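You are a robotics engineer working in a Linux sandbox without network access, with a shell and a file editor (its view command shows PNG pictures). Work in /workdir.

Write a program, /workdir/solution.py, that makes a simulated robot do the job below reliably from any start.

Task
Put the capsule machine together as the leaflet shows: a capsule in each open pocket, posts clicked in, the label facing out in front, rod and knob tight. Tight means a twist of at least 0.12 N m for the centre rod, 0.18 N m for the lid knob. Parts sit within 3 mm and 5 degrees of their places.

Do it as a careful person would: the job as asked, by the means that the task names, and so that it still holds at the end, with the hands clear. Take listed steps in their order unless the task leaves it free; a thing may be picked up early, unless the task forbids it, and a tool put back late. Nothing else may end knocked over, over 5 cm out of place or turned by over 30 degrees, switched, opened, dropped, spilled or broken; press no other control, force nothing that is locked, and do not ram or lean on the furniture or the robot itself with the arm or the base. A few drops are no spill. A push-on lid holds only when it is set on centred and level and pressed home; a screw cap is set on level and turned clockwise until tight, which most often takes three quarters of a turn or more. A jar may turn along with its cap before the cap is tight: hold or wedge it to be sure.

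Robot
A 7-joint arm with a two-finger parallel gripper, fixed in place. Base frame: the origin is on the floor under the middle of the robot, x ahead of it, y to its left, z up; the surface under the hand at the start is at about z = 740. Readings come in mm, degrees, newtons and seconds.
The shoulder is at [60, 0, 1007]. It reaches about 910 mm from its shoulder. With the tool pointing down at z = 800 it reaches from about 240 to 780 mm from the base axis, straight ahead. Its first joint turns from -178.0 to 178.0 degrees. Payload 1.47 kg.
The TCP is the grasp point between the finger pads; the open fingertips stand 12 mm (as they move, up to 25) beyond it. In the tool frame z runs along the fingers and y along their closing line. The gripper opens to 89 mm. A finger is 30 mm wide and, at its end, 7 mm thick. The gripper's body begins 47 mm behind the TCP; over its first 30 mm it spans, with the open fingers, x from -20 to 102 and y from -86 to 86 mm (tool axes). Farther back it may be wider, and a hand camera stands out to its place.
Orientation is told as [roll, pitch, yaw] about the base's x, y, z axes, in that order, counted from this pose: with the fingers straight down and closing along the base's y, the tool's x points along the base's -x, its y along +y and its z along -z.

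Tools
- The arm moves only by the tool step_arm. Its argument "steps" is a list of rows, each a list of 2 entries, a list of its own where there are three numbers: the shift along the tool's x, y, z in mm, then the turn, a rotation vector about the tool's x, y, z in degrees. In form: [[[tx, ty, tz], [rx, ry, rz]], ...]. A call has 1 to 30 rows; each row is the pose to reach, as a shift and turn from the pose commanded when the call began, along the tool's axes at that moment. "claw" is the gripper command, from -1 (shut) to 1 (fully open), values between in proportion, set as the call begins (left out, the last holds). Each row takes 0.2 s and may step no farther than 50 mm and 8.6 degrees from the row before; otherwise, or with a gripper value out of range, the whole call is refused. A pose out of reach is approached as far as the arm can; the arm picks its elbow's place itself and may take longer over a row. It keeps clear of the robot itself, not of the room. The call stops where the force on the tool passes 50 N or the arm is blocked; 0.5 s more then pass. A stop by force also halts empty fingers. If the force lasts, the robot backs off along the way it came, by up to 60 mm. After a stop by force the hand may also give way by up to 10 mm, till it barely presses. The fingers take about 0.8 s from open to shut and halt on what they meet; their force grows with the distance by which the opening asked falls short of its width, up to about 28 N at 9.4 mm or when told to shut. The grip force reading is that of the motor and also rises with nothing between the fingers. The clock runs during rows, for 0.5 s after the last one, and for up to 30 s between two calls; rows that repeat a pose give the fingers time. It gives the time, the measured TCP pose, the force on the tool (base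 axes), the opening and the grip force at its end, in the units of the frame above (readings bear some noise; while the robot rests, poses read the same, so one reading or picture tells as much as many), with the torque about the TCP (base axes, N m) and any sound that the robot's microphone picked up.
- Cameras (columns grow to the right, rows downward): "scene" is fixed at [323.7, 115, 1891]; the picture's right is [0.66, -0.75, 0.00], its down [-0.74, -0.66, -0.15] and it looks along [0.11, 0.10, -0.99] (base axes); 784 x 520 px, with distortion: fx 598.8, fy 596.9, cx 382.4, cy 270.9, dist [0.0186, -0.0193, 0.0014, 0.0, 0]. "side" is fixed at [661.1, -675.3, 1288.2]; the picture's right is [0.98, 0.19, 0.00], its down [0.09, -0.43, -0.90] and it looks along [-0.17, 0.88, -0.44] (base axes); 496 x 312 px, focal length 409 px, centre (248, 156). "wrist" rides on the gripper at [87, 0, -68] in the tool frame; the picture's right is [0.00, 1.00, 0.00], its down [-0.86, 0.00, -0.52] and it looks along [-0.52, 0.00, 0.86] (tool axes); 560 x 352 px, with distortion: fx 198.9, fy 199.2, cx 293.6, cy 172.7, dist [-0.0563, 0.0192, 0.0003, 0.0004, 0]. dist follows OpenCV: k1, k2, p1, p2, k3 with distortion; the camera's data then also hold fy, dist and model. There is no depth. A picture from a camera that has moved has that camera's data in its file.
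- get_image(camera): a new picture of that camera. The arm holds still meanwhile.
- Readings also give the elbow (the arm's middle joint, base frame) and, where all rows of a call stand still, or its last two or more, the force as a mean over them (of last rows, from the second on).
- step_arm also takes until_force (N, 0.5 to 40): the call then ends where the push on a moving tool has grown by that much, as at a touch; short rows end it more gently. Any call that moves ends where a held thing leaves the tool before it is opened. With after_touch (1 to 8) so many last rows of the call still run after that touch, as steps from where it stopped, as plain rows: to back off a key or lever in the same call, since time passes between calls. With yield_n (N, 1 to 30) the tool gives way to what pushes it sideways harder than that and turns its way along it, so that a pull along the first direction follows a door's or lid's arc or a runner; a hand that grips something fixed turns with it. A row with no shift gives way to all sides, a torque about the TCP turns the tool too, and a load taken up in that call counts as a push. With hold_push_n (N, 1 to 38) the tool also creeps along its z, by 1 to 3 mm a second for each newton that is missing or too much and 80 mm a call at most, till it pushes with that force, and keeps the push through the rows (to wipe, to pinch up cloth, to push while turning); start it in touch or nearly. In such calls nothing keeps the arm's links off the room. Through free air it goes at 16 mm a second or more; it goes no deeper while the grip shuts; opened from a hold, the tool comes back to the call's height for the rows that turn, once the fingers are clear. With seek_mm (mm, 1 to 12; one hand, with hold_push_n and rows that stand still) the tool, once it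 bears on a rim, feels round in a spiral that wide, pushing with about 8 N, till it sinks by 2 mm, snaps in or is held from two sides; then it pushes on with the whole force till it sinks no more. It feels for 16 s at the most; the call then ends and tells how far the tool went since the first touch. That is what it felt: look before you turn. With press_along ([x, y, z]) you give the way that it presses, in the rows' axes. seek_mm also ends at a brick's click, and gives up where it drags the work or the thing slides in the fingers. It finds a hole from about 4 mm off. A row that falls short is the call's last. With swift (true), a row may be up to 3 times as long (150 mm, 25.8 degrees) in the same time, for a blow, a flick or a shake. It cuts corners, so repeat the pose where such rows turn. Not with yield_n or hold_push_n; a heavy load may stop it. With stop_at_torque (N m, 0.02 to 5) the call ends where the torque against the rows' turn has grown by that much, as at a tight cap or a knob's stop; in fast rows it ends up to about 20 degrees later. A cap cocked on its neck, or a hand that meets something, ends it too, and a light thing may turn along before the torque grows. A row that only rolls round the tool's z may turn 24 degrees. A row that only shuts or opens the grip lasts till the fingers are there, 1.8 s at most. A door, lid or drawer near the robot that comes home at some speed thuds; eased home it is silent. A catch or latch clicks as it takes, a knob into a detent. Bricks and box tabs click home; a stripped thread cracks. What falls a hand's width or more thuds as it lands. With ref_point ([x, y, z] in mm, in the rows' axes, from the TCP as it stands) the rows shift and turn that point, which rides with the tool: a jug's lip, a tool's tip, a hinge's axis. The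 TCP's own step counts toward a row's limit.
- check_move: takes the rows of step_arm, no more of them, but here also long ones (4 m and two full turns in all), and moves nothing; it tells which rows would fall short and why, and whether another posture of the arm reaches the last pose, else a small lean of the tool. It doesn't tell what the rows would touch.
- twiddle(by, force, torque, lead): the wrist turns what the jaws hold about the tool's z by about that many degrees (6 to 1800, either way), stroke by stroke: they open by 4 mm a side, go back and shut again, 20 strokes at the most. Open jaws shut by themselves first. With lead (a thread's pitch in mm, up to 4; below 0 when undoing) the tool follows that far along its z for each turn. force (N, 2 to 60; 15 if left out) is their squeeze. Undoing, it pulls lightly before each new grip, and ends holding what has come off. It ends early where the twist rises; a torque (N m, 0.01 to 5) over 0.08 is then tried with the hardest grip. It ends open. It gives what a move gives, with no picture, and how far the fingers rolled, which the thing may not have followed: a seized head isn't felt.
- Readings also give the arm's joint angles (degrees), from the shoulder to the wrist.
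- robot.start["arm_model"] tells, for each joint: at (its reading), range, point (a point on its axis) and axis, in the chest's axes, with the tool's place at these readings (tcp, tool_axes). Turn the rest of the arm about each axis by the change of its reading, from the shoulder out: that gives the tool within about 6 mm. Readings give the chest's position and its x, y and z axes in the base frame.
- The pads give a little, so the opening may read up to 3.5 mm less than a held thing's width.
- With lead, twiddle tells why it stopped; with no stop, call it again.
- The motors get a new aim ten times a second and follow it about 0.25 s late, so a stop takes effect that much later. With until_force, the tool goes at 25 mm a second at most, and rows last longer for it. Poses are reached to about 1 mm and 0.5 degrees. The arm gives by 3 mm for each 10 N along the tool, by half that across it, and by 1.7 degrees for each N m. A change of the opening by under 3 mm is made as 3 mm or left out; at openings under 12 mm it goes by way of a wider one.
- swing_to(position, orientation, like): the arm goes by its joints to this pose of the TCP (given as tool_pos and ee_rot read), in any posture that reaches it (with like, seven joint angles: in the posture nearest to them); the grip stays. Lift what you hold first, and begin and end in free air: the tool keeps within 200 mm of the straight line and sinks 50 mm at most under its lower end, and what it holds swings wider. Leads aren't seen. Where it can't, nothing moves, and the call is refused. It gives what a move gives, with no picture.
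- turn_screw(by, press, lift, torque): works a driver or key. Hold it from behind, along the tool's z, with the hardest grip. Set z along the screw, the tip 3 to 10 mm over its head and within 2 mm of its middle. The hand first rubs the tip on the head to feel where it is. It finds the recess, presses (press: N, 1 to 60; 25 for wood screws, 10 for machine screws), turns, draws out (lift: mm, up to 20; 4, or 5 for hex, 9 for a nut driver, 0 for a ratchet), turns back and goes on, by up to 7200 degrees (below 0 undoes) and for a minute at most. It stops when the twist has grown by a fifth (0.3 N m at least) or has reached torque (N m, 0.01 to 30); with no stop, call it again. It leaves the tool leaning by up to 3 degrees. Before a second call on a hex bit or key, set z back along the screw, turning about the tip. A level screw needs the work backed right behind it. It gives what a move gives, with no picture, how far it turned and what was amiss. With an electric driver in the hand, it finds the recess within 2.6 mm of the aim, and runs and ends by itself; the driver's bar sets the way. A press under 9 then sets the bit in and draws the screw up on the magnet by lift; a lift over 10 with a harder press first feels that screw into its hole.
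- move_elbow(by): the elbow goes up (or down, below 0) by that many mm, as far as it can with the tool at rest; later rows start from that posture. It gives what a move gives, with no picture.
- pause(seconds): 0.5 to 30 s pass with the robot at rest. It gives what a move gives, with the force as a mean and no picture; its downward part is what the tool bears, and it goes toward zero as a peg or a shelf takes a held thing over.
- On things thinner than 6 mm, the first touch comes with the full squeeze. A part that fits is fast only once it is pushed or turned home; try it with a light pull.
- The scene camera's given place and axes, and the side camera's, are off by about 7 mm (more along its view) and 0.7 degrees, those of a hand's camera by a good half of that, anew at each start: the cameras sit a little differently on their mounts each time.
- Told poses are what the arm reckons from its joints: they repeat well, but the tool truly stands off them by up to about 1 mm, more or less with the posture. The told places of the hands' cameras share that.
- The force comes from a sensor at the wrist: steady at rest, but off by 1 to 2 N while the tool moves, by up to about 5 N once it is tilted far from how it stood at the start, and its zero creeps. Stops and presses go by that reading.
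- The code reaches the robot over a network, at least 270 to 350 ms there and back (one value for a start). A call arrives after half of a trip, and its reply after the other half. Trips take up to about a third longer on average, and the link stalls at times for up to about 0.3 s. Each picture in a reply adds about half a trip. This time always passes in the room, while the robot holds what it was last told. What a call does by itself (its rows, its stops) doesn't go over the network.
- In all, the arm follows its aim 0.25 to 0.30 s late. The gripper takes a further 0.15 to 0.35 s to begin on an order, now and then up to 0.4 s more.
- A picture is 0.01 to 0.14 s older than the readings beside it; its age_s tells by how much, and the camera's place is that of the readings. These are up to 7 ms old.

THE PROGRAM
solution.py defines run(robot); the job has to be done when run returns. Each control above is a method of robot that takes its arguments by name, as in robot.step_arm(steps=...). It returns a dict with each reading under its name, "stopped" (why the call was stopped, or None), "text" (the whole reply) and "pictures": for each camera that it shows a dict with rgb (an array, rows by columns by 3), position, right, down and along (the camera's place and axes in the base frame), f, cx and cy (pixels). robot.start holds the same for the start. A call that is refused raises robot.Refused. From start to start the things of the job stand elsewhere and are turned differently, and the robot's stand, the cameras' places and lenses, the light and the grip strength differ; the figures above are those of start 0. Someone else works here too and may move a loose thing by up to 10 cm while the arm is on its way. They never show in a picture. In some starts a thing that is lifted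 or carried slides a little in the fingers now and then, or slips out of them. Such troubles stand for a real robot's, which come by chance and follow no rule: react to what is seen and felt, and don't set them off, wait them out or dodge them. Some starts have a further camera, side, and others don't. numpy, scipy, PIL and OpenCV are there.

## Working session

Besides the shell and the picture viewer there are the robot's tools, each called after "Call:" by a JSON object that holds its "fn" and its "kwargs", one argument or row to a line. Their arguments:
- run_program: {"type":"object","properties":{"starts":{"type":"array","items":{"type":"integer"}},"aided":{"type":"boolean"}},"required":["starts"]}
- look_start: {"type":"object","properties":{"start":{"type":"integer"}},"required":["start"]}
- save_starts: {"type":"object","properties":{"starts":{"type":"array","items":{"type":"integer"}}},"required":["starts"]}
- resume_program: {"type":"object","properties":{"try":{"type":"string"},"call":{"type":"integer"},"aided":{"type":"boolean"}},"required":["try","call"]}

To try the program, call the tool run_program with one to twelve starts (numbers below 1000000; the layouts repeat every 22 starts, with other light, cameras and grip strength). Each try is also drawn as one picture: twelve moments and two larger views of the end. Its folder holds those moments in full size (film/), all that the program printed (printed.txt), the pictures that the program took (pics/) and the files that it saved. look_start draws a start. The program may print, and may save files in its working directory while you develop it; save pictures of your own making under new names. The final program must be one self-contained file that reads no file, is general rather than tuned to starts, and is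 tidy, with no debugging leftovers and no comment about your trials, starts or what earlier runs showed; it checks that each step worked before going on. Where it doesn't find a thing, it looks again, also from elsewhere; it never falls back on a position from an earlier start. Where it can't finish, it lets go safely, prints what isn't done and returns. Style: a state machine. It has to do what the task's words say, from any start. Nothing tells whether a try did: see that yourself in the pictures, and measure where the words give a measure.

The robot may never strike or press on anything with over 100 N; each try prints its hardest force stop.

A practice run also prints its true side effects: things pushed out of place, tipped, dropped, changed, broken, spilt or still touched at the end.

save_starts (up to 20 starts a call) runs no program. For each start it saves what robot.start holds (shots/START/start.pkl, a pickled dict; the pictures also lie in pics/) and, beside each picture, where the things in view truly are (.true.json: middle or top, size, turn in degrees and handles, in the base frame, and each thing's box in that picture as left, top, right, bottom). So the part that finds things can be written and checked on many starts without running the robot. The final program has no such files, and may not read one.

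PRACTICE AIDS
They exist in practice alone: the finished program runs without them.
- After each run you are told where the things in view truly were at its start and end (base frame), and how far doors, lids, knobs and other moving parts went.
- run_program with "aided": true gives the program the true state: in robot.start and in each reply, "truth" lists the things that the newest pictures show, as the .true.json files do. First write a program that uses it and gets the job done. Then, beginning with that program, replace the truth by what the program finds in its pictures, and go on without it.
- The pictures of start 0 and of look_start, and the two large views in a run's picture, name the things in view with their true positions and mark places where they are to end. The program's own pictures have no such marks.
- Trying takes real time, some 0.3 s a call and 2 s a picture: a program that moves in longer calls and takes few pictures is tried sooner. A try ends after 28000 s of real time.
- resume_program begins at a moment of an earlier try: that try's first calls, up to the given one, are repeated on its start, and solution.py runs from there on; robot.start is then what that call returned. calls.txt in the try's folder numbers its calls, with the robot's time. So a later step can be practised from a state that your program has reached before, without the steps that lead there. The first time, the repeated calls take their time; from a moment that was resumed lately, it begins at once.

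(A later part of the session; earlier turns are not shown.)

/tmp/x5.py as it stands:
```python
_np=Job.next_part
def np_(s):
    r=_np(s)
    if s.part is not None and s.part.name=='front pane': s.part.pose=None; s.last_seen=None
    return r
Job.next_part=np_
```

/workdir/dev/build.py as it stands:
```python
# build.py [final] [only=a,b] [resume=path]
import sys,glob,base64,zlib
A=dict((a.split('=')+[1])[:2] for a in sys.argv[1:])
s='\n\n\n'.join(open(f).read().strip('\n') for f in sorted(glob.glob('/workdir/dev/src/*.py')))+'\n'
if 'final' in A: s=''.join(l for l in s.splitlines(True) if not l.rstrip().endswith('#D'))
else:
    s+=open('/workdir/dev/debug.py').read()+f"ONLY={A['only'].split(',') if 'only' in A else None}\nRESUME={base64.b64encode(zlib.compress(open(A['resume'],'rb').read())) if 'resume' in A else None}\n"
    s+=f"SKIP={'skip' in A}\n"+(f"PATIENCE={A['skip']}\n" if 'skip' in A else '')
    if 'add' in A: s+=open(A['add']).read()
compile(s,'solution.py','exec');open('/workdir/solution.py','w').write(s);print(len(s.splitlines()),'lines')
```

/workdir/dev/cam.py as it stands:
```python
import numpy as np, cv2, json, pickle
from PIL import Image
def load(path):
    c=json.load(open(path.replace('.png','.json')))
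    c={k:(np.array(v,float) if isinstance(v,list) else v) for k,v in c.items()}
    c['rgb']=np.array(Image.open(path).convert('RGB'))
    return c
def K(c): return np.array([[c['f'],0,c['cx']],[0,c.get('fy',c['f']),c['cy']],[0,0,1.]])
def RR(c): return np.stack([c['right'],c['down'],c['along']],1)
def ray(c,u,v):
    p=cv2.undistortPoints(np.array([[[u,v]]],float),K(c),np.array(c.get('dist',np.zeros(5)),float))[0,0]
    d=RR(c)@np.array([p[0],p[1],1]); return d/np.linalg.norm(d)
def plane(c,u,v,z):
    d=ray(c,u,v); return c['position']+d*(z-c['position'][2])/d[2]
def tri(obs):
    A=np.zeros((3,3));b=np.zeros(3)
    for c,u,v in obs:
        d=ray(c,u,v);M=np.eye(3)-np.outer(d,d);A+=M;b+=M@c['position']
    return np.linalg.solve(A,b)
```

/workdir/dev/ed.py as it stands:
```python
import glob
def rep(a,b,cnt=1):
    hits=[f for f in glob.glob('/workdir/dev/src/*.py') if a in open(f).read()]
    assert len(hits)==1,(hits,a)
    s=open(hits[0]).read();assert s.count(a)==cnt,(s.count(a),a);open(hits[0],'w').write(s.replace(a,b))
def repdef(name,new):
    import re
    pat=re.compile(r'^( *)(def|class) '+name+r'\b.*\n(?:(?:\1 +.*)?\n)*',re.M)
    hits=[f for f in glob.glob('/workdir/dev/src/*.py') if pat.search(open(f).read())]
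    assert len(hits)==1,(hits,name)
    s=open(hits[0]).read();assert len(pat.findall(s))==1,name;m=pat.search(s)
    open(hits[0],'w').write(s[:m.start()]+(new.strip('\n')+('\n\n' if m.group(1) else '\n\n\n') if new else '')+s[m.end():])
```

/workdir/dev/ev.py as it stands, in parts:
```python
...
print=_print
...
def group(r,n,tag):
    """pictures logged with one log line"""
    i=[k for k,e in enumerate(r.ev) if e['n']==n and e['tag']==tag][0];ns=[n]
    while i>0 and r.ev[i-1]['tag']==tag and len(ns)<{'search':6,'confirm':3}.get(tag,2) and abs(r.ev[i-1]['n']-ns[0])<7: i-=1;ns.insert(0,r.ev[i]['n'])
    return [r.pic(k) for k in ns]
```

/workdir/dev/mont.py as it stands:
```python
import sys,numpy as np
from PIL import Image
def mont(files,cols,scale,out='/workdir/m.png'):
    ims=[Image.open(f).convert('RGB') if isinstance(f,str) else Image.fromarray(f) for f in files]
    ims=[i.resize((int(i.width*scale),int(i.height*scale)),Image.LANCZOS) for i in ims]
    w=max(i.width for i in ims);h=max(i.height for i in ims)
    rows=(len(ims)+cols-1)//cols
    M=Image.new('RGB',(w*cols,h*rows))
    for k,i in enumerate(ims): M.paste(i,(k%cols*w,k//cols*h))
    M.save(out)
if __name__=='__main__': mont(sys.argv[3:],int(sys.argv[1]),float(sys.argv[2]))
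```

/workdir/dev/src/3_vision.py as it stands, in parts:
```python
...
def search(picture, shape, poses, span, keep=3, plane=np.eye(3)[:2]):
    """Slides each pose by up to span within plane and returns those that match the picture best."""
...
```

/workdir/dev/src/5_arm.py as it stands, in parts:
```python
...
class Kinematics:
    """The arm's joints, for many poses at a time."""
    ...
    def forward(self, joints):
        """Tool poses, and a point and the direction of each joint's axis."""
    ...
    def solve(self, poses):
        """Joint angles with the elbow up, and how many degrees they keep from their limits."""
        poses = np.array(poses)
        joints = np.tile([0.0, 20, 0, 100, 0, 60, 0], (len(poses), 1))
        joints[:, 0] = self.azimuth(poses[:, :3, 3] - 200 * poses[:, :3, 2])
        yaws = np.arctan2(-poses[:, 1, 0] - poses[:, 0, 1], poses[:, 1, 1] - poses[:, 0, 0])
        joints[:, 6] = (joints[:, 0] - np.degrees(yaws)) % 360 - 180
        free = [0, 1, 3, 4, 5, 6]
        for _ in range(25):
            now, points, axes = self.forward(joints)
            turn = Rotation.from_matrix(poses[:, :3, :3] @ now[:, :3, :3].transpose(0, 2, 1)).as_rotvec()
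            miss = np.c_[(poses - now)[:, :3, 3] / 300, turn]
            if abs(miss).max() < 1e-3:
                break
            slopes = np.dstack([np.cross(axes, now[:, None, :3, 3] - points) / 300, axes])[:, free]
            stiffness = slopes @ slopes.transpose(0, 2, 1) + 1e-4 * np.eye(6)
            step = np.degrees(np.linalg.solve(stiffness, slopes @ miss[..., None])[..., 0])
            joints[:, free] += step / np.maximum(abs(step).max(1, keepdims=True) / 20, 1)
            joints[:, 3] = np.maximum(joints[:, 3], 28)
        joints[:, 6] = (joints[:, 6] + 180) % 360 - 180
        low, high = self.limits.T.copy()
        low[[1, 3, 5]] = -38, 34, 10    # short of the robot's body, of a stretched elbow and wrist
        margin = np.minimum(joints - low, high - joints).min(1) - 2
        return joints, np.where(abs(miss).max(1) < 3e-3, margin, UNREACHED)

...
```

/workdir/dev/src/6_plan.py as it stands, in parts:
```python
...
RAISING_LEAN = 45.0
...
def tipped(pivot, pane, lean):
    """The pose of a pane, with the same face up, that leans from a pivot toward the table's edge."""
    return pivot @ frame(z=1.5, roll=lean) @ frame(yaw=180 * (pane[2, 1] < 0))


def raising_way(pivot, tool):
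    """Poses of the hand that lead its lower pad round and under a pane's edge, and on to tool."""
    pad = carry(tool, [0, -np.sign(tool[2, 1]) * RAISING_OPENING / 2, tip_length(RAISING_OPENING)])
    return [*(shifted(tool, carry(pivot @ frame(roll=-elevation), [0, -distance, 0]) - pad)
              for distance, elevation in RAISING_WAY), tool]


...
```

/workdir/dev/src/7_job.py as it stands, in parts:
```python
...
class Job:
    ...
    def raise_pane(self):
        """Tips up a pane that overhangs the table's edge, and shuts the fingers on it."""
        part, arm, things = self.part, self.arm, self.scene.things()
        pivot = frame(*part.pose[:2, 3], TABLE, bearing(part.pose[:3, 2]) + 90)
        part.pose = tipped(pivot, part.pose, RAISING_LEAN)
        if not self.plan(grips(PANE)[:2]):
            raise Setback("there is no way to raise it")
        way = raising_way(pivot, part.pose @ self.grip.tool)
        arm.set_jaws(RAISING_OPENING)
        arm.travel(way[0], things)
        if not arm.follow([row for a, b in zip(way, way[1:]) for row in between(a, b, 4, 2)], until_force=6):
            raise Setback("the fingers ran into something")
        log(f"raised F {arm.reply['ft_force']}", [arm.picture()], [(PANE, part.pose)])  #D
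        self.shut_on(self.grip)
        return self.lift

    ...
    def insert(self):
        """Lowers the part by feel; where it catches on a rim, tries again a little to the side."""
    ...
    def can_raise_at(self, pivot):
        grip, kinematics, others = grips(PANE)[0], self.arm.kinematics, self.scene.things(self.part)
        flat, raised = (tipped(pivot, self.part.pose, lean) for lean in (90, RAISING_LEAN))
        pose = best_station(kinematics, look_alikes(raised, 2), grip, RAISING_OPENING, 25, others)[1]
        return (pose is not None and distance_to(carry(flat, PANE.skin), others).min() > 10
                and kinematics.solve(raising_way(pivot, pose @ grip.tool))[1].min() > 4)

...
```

```bash
cd /workdir && grep -E "^(39[89]|40[0-6]|42[0-2]) " runs/028_start45/trace.txt | cut -c1-600; grep -n -i "refus" runs/028_start45/calls.txt | head -3; sed -n 460,466p runs/028_start45/calls.txt | cut -c1-400
```

```text
398 swing_to {} -> t 1066.4 [126.8, 361.7, 918.9] [0.1, -0.1, -76.9] F [1.2, 0.4, 0.9] M [-0.04, 0.2, 0.0] w 88.3 q [76.3, -16.2, 3.2, 141.9, 1.0, 54.3, -24.3] 
400 swing_to {} -> t 1070.4 [110.8, 341.0, 919.3] [-0.1, 15.0, -176.9] F [1.1, 0.4, 0.9] M [-0.05, 0.2, -0.01] w 88.3 q [86.1, -22.0, 3.6, 147.9, -16.9, 54.1, 96.3] 
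402 step_arm {'steps': (1, [[0.0, -0.0, 0.0], [-0.0, 0.0, 0.0]]), 'claw': -0.23423423423423417} -> t 1076.0 [111.0, 340.9, 919.3] [-0.1, 15.0, -176.9] F [1.1, 0.2, 1.0] M [-0.03, 0.2, -0.01] w 34.4 q [86.1, -22.0, 3.5, 147.9, -16.9, 54.1, 96.2] mean force: [1.06, 0.35, 0.95]
404 step_arm {'steps': (22, [[-52.605, 46.944, 84.509], [-5.848, 43.262, -124.04]])} -> t 1081.3 [99.4, 306.9, 841.2] [43.3, 9.5, -60.9] F [1.3, 0.9, 1.2] M [-0.18, 0.25, 0.02] w 34.4 q [89.4, -25.6, 10.5, 171.9, -77.0, 34.0, 51.5] out of reach, approached as far as the arm can: row 20 (row 20: the arm would meet the robot's body; short by 9.0 mm and 7.0 degrees)
405 step_arm {'steps': (1, [[0.0, 0.0, 0.0], [0.0, -0.0, -0.0]]), 'claw': -0.06756756756756754} -> t 1082.8 [99.5, 307.1, 841.4] [43.3, 9.6, -61.0] F [1.3, 0.8, 1.2] M [-0.16, 0.26, 0.03] w 41.2 q [89.4, -25.6, 10.5, 171.9, -76.9, 34.0, 51.5] mean force: [1.23, 0.76, 1.23]
406 step_arm {'steps': (4, [[3.301, 13.528, -59.356], [-0.0, 0.0, 0.0]])} -> t 1083.9 [99.5, 307.1, 841.4] [43.3, 9.6, -61.0] F [1.2, 0.8, 1.3] M [-0.17, 0.25, 0.02] w 41.2 q [89.4, -25.6, 10.5, 171.9, -76.9, 34.0, 51.5] out of reach, approached as far as the arm can: row 1 (row 1: the arm would meet the robot's body; short by 15.0 mm and 0.0 degrees)
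420 step_arm {'steps': (1, [[0.0, 0.0, 0.0], [0.0, -0.0, 0.0]]), 'claw': -0.23423423423423417} -> t 1119.7 [118.2, 357.6, 919.4] [-0.1, 15.1, 132.9] F [1.0, 0.5, 0.4] M [-0.06, 0.16, -0.03] w 33.5 q [82.4, -9.3, 4.6, 134.1, -11.1, 66.1, 139.3] mean force: [0.98, 0.44, 0.52]
422 step_arm {'steps': (28, [[-0.655, 67.653, 98.429], [23.189, 67.784, -162.0]])} -> t 1126.2 [102.3, 308.4, 839.7] [44.2, 9.3, -60.2] F [1.4, 0.8, 1.1] M [-0.16, 0.26, 0.04] w 33.5 q [94.2, -24.2, 5.3, 171.6, -81.0, 36.2, 53.7] out of reach, approached as far as the arm can: row 26 (row 26: the arm would meet the robot's body; short by 7.0 mm and 5.0 degrees)
460 1070.8 s get_image
461 1076.0 s step_arm
462 1081.3 s step_arm
463 1082.8 s step_arm
464 1083.9 s step_arm
465 1085.8 s step_arm
466 1088.6 s swing_to
```

```bash
cd /workdir/dev && cat > /tmp/q.py <<'EOF'
import sys;sys.path.insert(0,'/workdir/dev')
from ev import *
import re
st=pickle.load(open('/workdir/runs/020_start45/cp334.pkl','rb'));K=Kinematics.__new__(Kinematics);vars(K).update(st['kin']);print(K.limits.T)
for d in sorted(glob.glob('/workdir/runs/0*/trace.txt')):
    L=[l for l in open(d) if re.search(r' q (\[.*?\])',l)]
    if not L: continue
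    q=np.array([eval(re.search(r' q (\[.*?\])',l).group(1)) for l in L]);bad=np.array(["robot's body" in l or 'itself' in l for l in L])
    P,pts,_=K.forward(q);w=pts[:,5]-K.shoulder;r=np.linalg.norm(w[:,:2],axis=1)
    if q[:,3].max()>155 or bad.any():
        i=q[:,3].argmax();print(d[14:-10],q[i],r[i].round(),w[i,2].round(),[(q[k,[1,3,5]].tolist(),round(r[k]),round(w[k,2])) for k in np.where(bad)[0][:2]])
EOF
python3 /tmp/q.py
```

```text
[[-175. -116. -175.   -3. -175.  -95. -175.]
 [ 175.  118.  175.  181.  175.  178.  175.]]
014_start0 [ 76.3 -46.9   0.9 155.4   1.3  33.3  -1. ] 171.0 203.0 []
015_start11 [  3.3 -47.   -0.3 155.5   0.5  33.4  -0.8] 171.0 203.0 []
015_start12 [  6.9 -13.1  -1.  158.8  52.   38.4  -2. ] 242.0 58.0 []
015_start15 [ 73.6 -47.1   0.7 155.6   1.3  33.3  -1.1] 170.0 203.0 []
015_start18 [ 72.5 -46.9   1.1 155.4   1.3  33.4  -0.8] 171.0 203.0 []
015_start8 [ 52.7 -24.2 -42.7 174.7  37.1   3.4  11.2] 166.0 11.0 []
015_start9 [-11.3 -47.   -0.3 155.4  -0.3  33.4   0.1] 171.0 204.0 []
016_start9 [ -9.6 -47.2  -0.6 155.2  -0.3  32.7   0.1] 170.0 205.0 []
018_start36 [-40.8 -18.5   2.3 163.9   1.2  34.6 -37. ] 215.0 57.0 []
020_start36 [102.3 -37.1  -0.7 171.4 -78.2  99.4 -43.1] 164.0 82.0 [([-44.7, 168.6, 89.4], 185, 71), ([18.5, 159.1, 91.8], 235, -78)]
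020_start39 [ -80.7  -29.8    0.6  167.    32.1   84.8 -152.3] 189.0 82.0 []
020_start42 [ 69.9 -23.    4.  162.5 -36.   79.3 148.3] 215.0 80.0 []
020_start43 [ -63.   -26.6   -1.6  174.    50.3   72.3 -148.9] 166.0 39.0 []
020_start57 [-37.7 -26.4   4.8 163.8 106.5  33.8  50.5] 206.0 86.0 []
027_start45 [ 21.  -26.5   0.9 155.3   0.6  36.3  -0.3] 232.0 131.0 []
028_start45 [ 94.7 -31.8   6.  172.6 -70.7  37.6  43.3] 167.0 60.0 [([-25.6, 171.9, 34.0], 176, 44), ([-25.6, 171.9, 34.0], 176, 44)]
```

```bash
cd /workdir && cat > /tmp/e.py <<'EOF'
import sys; sys.path.insert(0,'/workdir/dev')
from ed import *
rep('''        low[[1, 3, 5]] = -38, 34, 10    # short of the robot's body, of a stretched elbow and wrist
''','''        low[1], high[3] = -38, 170    # short of the robot's body
        low[[3, 5]] = 34, 10          # and of a stretched elbow and wrist
''')
rep('''raising_way(pivot, pose @ grip.tool))[1].min() > 4''','''raising_way(pivot, pose @ grip.tool))[1].min() > 8 + 3 * self.mishaps''')
rep('''        part.pose = tipped(pivot, part.pose, RAISING_LEAN)
''','''        part.pose = tipped(pivot, part.pose, RAISING_LEAN)
        self.mishaps += 1
''')
EOF
python3 /tmp/e.py; cd dev; python3 t12.py | sed 's/\[.*\] |/|/; s/89://g'; cd ..;  python3 dev/build.py "only=front pane" resume=runs/020_start45/cp334.pkl add=/tmp/x5.py
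```

```text
36 | 42/42 26/96!!! 5/71!!! 30/67!!! 10/38 NONE | 8/8 27/97!!! 5/71!!! 30/67!!! 10/38 NONE | 58/58 25/95!!! 5/71!!! 30/67!!! 10/38 NONE | 39/39 28/56 NONE 15s
39 | 29/42 14/14 29/29 OK | 45/45! 24/24 OK | 86/86 57/57 OK | 68/68 57/57 OK 5s
41 | 59/63 0:7/7 11/11 10/10 OK | 35/35 18/38 21/21 OK | NONE | NONE 7s
42 | 53/54 77/77 OK | 39/39 20/20 OK | 59/59!!! 16/16 OK | 36/36 77/77 OK 5s
43 | 30/30!!! 39/46 9/9 OK | 30/30!!! 40/47 9/9 OK | 88/88 16/16 OK | 86/86 24/24 OK 5s
44 | NONE | 32/61 32/32 29/29 OK | 38/38 27/56 30/30 OK | 8/33 26/26 28/57 30/30 OK 7s
45 | 31/31 39/39 OK | 26/26 13/13 OK | 39/50 13/13 14/14 OK | 64/64!!! 23/23 OK 4s
46 | 19/34 16/16 53/53 OK | 64/64 66/121 56/56 OK | 38/38 33/42 10/10 OK | 30/30 42/42 OK 6s
47 | 20/20 28/86 26/59!!! 35/35 OK | NONE | 60/68 11/11 28/86 26/59!!! 35/35 OK | 47/47 40/98 26/59!!! 35/35 OK 10s
48 | 62/62 69/69!!! OK | 74/74 34/34!!! OK | 24/24 67/67!!! OK | 30/30 69/69!!! OK 6s
55 | 13/104!!! NONE | 42/42 24/45 22/22 OK | 31/31 27/116!!! NONE | 35/35 23/44 22/22 OK 10s
57 | 58/58 59/59 OK | 47/47 OK | 46/46 22/22 OK | 46/46 60/60 OK 4s
2296 lines
```

Call:
{"fn": "resume_program", "kwargs": {
  "try": "022_start45",
  "call": 393,
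  "aided": true
}}

```text
start 45: the program ran to its end; ended at 1275 s after 151 calls; force stops 0; side effects: none; picture: runs/029_start45/film.png
truly, at the start (base frame, mm): machine body middle [513.0, 302.0, 790.0], turned -139.0 degrees; coin drawer middle [407.0, 143.0, 777.0], turned -94.0 degrees; coin mechanism middle [599.0, 41.0, 769.0], turned -41.0 degrees; deck plate middle [398.0, 473.0, 754.0], turned -67.0 degrees; capsule wheel middle [303.0, 275.0, 755.0], turned -43.0 degrees; brush plate middle [666.0, 181.0, 763.0], turned -113.0 degrees; toy capsule middle [568.0, -29.0, 756.0], turned -46.0 degrees; toy capsule middle [693.0, -64.0, 756.0], turned 109.0 degrees; toy capsule middle [644.0, -22.0, 756.0], turned -75.0 degrees; plain pane middle [220.0, 649.0, 797.0], turned 51.0 degrees; plain pane middle [250.0, 625.0, 797.0], turned 51.0 degrees; plain pane middle [279.0, 601.0, 797.0], turned 51.0 degrees; front pane middle [309.0, 577.0, 797.0], turned 51.0 degrees; machine lid middle [839.0, 103.0, 753.0], turned 145.0 degrees; corner post middle [148.0, 553.0, 806.0], turned -39.0 degrees; corner post middle [190.0, 519.0, 806.0], turned -39.0 degrees
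truly, at the end (base frame, mm): machine body middle [513.0, 302.0, 790.0], turned -139.0 degrees; coin mechanism middle [485.0, 379.0, 811.0], turned -139.0 degrees; deck plate middle [514.0, 299.0, 848.0], turned -139.0 degrees; capsule wheel middle [514.0, 299.0, 854.0], turned -49.0 degrees; brush plate middle [485.0, 274.0, 858.0], turned -139.0 degrees; toy capsule middle [541.0, 323.0, 855.0], turned -3.0 degrees; toy capsule middle [537.0, 273.0, 855.0], turned 89.0 degrees; toy capsule middle [490.0, 327.0, 855.0], turned 27.0 degrees; plain pane middle [220.0, 649.0, 797.0], turned 51.0 degrees; plain pane middle [249.0, 625.0, 797.0], turned 51.0 degrees; plain pane middle [279.0, 602.0, 797.0], turned 51.0 degrees; front pane middle [468.0, 355.0, 890.0], turned -139.0 degrees; machine lid middle [839.0, 103.0, 753.0], turned 145.0 degrees; corner post middle [507.0, 200.0, 884.0], turned -49.0 degrees; corner post middle [414.0, 307.0, 884.0], turned -49.0 degrees; corner post middle [614.0, 293.0, 884.0], turned -49.0 degrees
front pane: it lies flat and was slid along
front pane: it lies flat and was slid along
front pane: the arm was stopped on its way: 
front pane: the arm was stopped on its way: 
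front pane: it lies flat and was slid along
END calls 485 clock 1274 cpu 56
```

```bash
cd /workdir && grep -v " slid \[" runs/029_start45/log.txt | head -40 | cut -c1-160; grep -B1 -A1 move_elbow runs/029_start45/trace.txt | cut -c1-330
```

```text
336@931 === front pane
342@940 search 0.37 0.97 [280.3 409.4 742.6 / -90.2 0.6 -85.2]
351@965 confirm 0.96 [378.9 417.5 743.0 / 89.4 0.3 -85.4]
351@965 slide 19 of 19 opening 88.8 to [380.9 439.2 743.0 / 89.4 0.3 -44.1]
359@988 SETBACK
front pane: it lies flat and was slid along
377@1017 search 0.97 [380.1 438.8 743.5 / 89.9 0.4 -44.2]
377@1017 confirm 0.97 [380.1 438.9 743.5 / 89.8 0.2 -44.1]
377@1017 slide 38 of 38 opening 88.8 to [96.5 449.2 743.5 / 89.8 0.2 -44.1]
386@1046 SETBACK
front pane: it lies flat and was slid along
399@1070 search 0.89 [96.3 449.8 744.1 / 90.4 0.0 -44.3]
399@1070 confirm 0.90 [96.3 449.8 744.1 / 90.4 -0.1 -44.3]
399@1070 plan grip [-0.0 0.0 99.5 / 0.0 -0.0 0.0] pinch [ 0. 13.] 
402@1080 SETBACK
front pane: the arm was stopped on its way: 
418@1108 search 0.35 0.94 [27.4 378.9 743.7 / 90.0 0.2 135.7]
418@1108 confirm 0.94 [96.5 449.8 743.6 / 89.9 -0.2 -44.3]
418@1108 plan grip [-0.0 0.0 99.5 / 0.0 -0.0 0.0] pinch [ 0. 13.] 
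421@1128 SETBACK
front pane: the arm was stopped on its way: 
436@1153 search 0.15 0.94 [27.1 379.0 743.8 / -90.0 -0.4 -44.3]
436@1153 confirm 0.95 [96.3 449.8 743.8 / 90.1 -0.4 -44.3]
436@1153 slide 7 of 7 opening 88.8 to [61.5 484.9 743.8 / 90.1 -0.4 -44.3]
442@1179 SETBACK
front pane: it lies flat and was slid along
455@1203 search 0.92 [61.4 485.2 743.9 / 90.1 -0.5 -44.3]
455@1203 confirm 0.92 [61.4 485.2 744.0 / 90.3 -0.4 -44.3]
455@1203 plan grip [-0.0 0.0 99.5 / 0.0 -0.0 0.0] pinch [ 0. 13.] 
462@1223 raised F [1.9, 0.1, 0.9]
463@1226 grip w 3.7 F [2.0, 1.3, 2.5] miss [-0.2 -0.9  0.4]
469@1240 inhand q -0.00 [0.0 0.0 0.0 / -0.0 0.0 0.0] slid q -0.18 [0.0 0.0 -12.0 / -0.0 0.0 0.0] w 2.8
469@1240 body q 0.72 machine body [-1.6 -0.7 0.0 / 0.0 0.0 -0.1]
471@1249 sunk [-0.2 -0.2 13.6 / -0.1 0.0 0.2] F [0.9, 0.0, 1.1] M [-0.05, 0.19, 0.01]
475@1254 body q 0.65 machine body [1.4 0.5 0.0 / 0.0 0.0 0.4]
475@1254 placed q 0.74 [0.7 -1.1 0.0 / 0.0 0.0 0.1]
478@1261 top -0.1 F [0.6, 0.3, 1.2] lean 0
485@1274 reads 1.42 -0.04
END calls 485 clock 1274 cpu 56
```

```bash
cd /workdir && grep -E "^(40[0-2]|42[01]|45[7-9]|46[0-8]) " runs/029_start45/trace.txt | sed 's/{.*} -> //; s/F \[.*w /w /' | cut -c1-300
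```

```text
400 step_arm t 1075.3 [42.3, 408.4, 919.9] [-0.1, 15.0, -165.3] w 34.4 q [93.7, -9.3, 5.4, 136.3, -17.7, 52.6, 95.2] mean force: [0.93, 0.52, 0.97]
402 step_arm t 1080.2 [18.9, 368.6, 829.2] [44.3, 2.8, -49.7] w 18: the arm would meet the robot's body; short by 7.0 mm and 6.0 degrees)
421 step_arm t 1127.5 [19.0, 370.7, 828.4] [45.0, 2.7, -49.1] w 26: the arm would meet the robot's body; short by 7.0 mm and 6.0 degrees)
458 step_arm t 1213.8 [-21.2, 400.7, 824.1] [44.9, 0.1, -44.2] w 33.5 q [66.7, 3.8, 50.8, 147.9, -78.8, 46.0, 47.8] 
459 step_arm t 1214.9 [-20.6, 402.1, 799.4] [44.9, 0.2, -44.4] w 33.5 q [68.1, 11.2, 49.5, 146.6, -85.5, 50.2, 53.6] 
460 step_arm t 1221.8 [7.2, 429.2, 799.4] [44.9, 0.2, -44.3] w 34.1 q [65.1, 13.0, 46.1, 144.3, -90.3, 48.1, 51.5] 
461 step_arm t 1223.4 [12.3, 434.9, 812.0] [44.9, 0.2, -44.4] w 33.5 q [63.8, 10.6, 46.2, 144.1, -88.4, 46.2, 48.6] 
463 step_arm t 1225.9 [12.4, 435.2, 812.8] [45.3, 0.2, -44.4] w 3.7 q [64.0, 10.5, 46.3, 144.2, -88.5, 46.6, 48.9] mean force: [1.66, 0.75, 1.46]
464 step_arm t 1227.4 [12.8, 435.1, 836.6] [44.8, 0.2, -44.4] w 2.8 q [62.4, 4.3, 47.2, 145.0, -82.1, 42.6, 43.0] 
465 step_arm t 1230.3 [12.4, 434.0, 1087.0] [44.8, 0.2, -44.4] w 2.8 q [79.8, -27.8, 27.9, 133.9, -33.2, 52.4, -11.7] 
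466 step_arm t 1237.2 [442.3, 370.7, 1086.7] [3.2, 0.5, -134.2] w 2.8 q [42.5, 10.7, 3.5, 84.4, -3.8, 84.4, 0.5] 
467 step_arm t 1238.5 [468.1, 353.3, 1086.5] [-0.1, -0.1, -139.1] w 2.8 q [39.4, 13.0, 1.7, 81.2, -0.3, 85.9, 0.2] 
468 step_arm t 1239.8 [467.9, 352.9, 1056.1] [-0.1, 0.0, -139.1] w 2.8 q [39.2, 12.1, 1.9, 87.3, -0.3, 80.6, 0.2] 
```

```bash
cd /workdir && cp -r dev/src dev/src_v4 && python3 dev/build.py final && python3 dev/names.py; python3 dev/build.py skip=1; grep -n "^SKIP\|^ONLY\|^PATIENCE" solution.py | cut -c1-200
```

```text
2185 lines
unused globals ['run']
long lines [(1213, 121), (2074, 122)]
2291 lines
1616:PATIENCE = 10    # setbacks with one part before the job is given up
2288:ONLY=None
2290:SKIP=True
2291:PATIENCE=1
```

```bash
cd /workdir && python3 dev/build.py skip=10; grep -n "^SKIP\|^ONLY\|^PATIENCE" solution.py | cut -c1-200
```

```text
2291 lines
1616:PATIENCE = 10    # setbacks with one part before the job is given up
2288:ONLY=None
2290:SKIP=True
2291:PATIENCE=10
```

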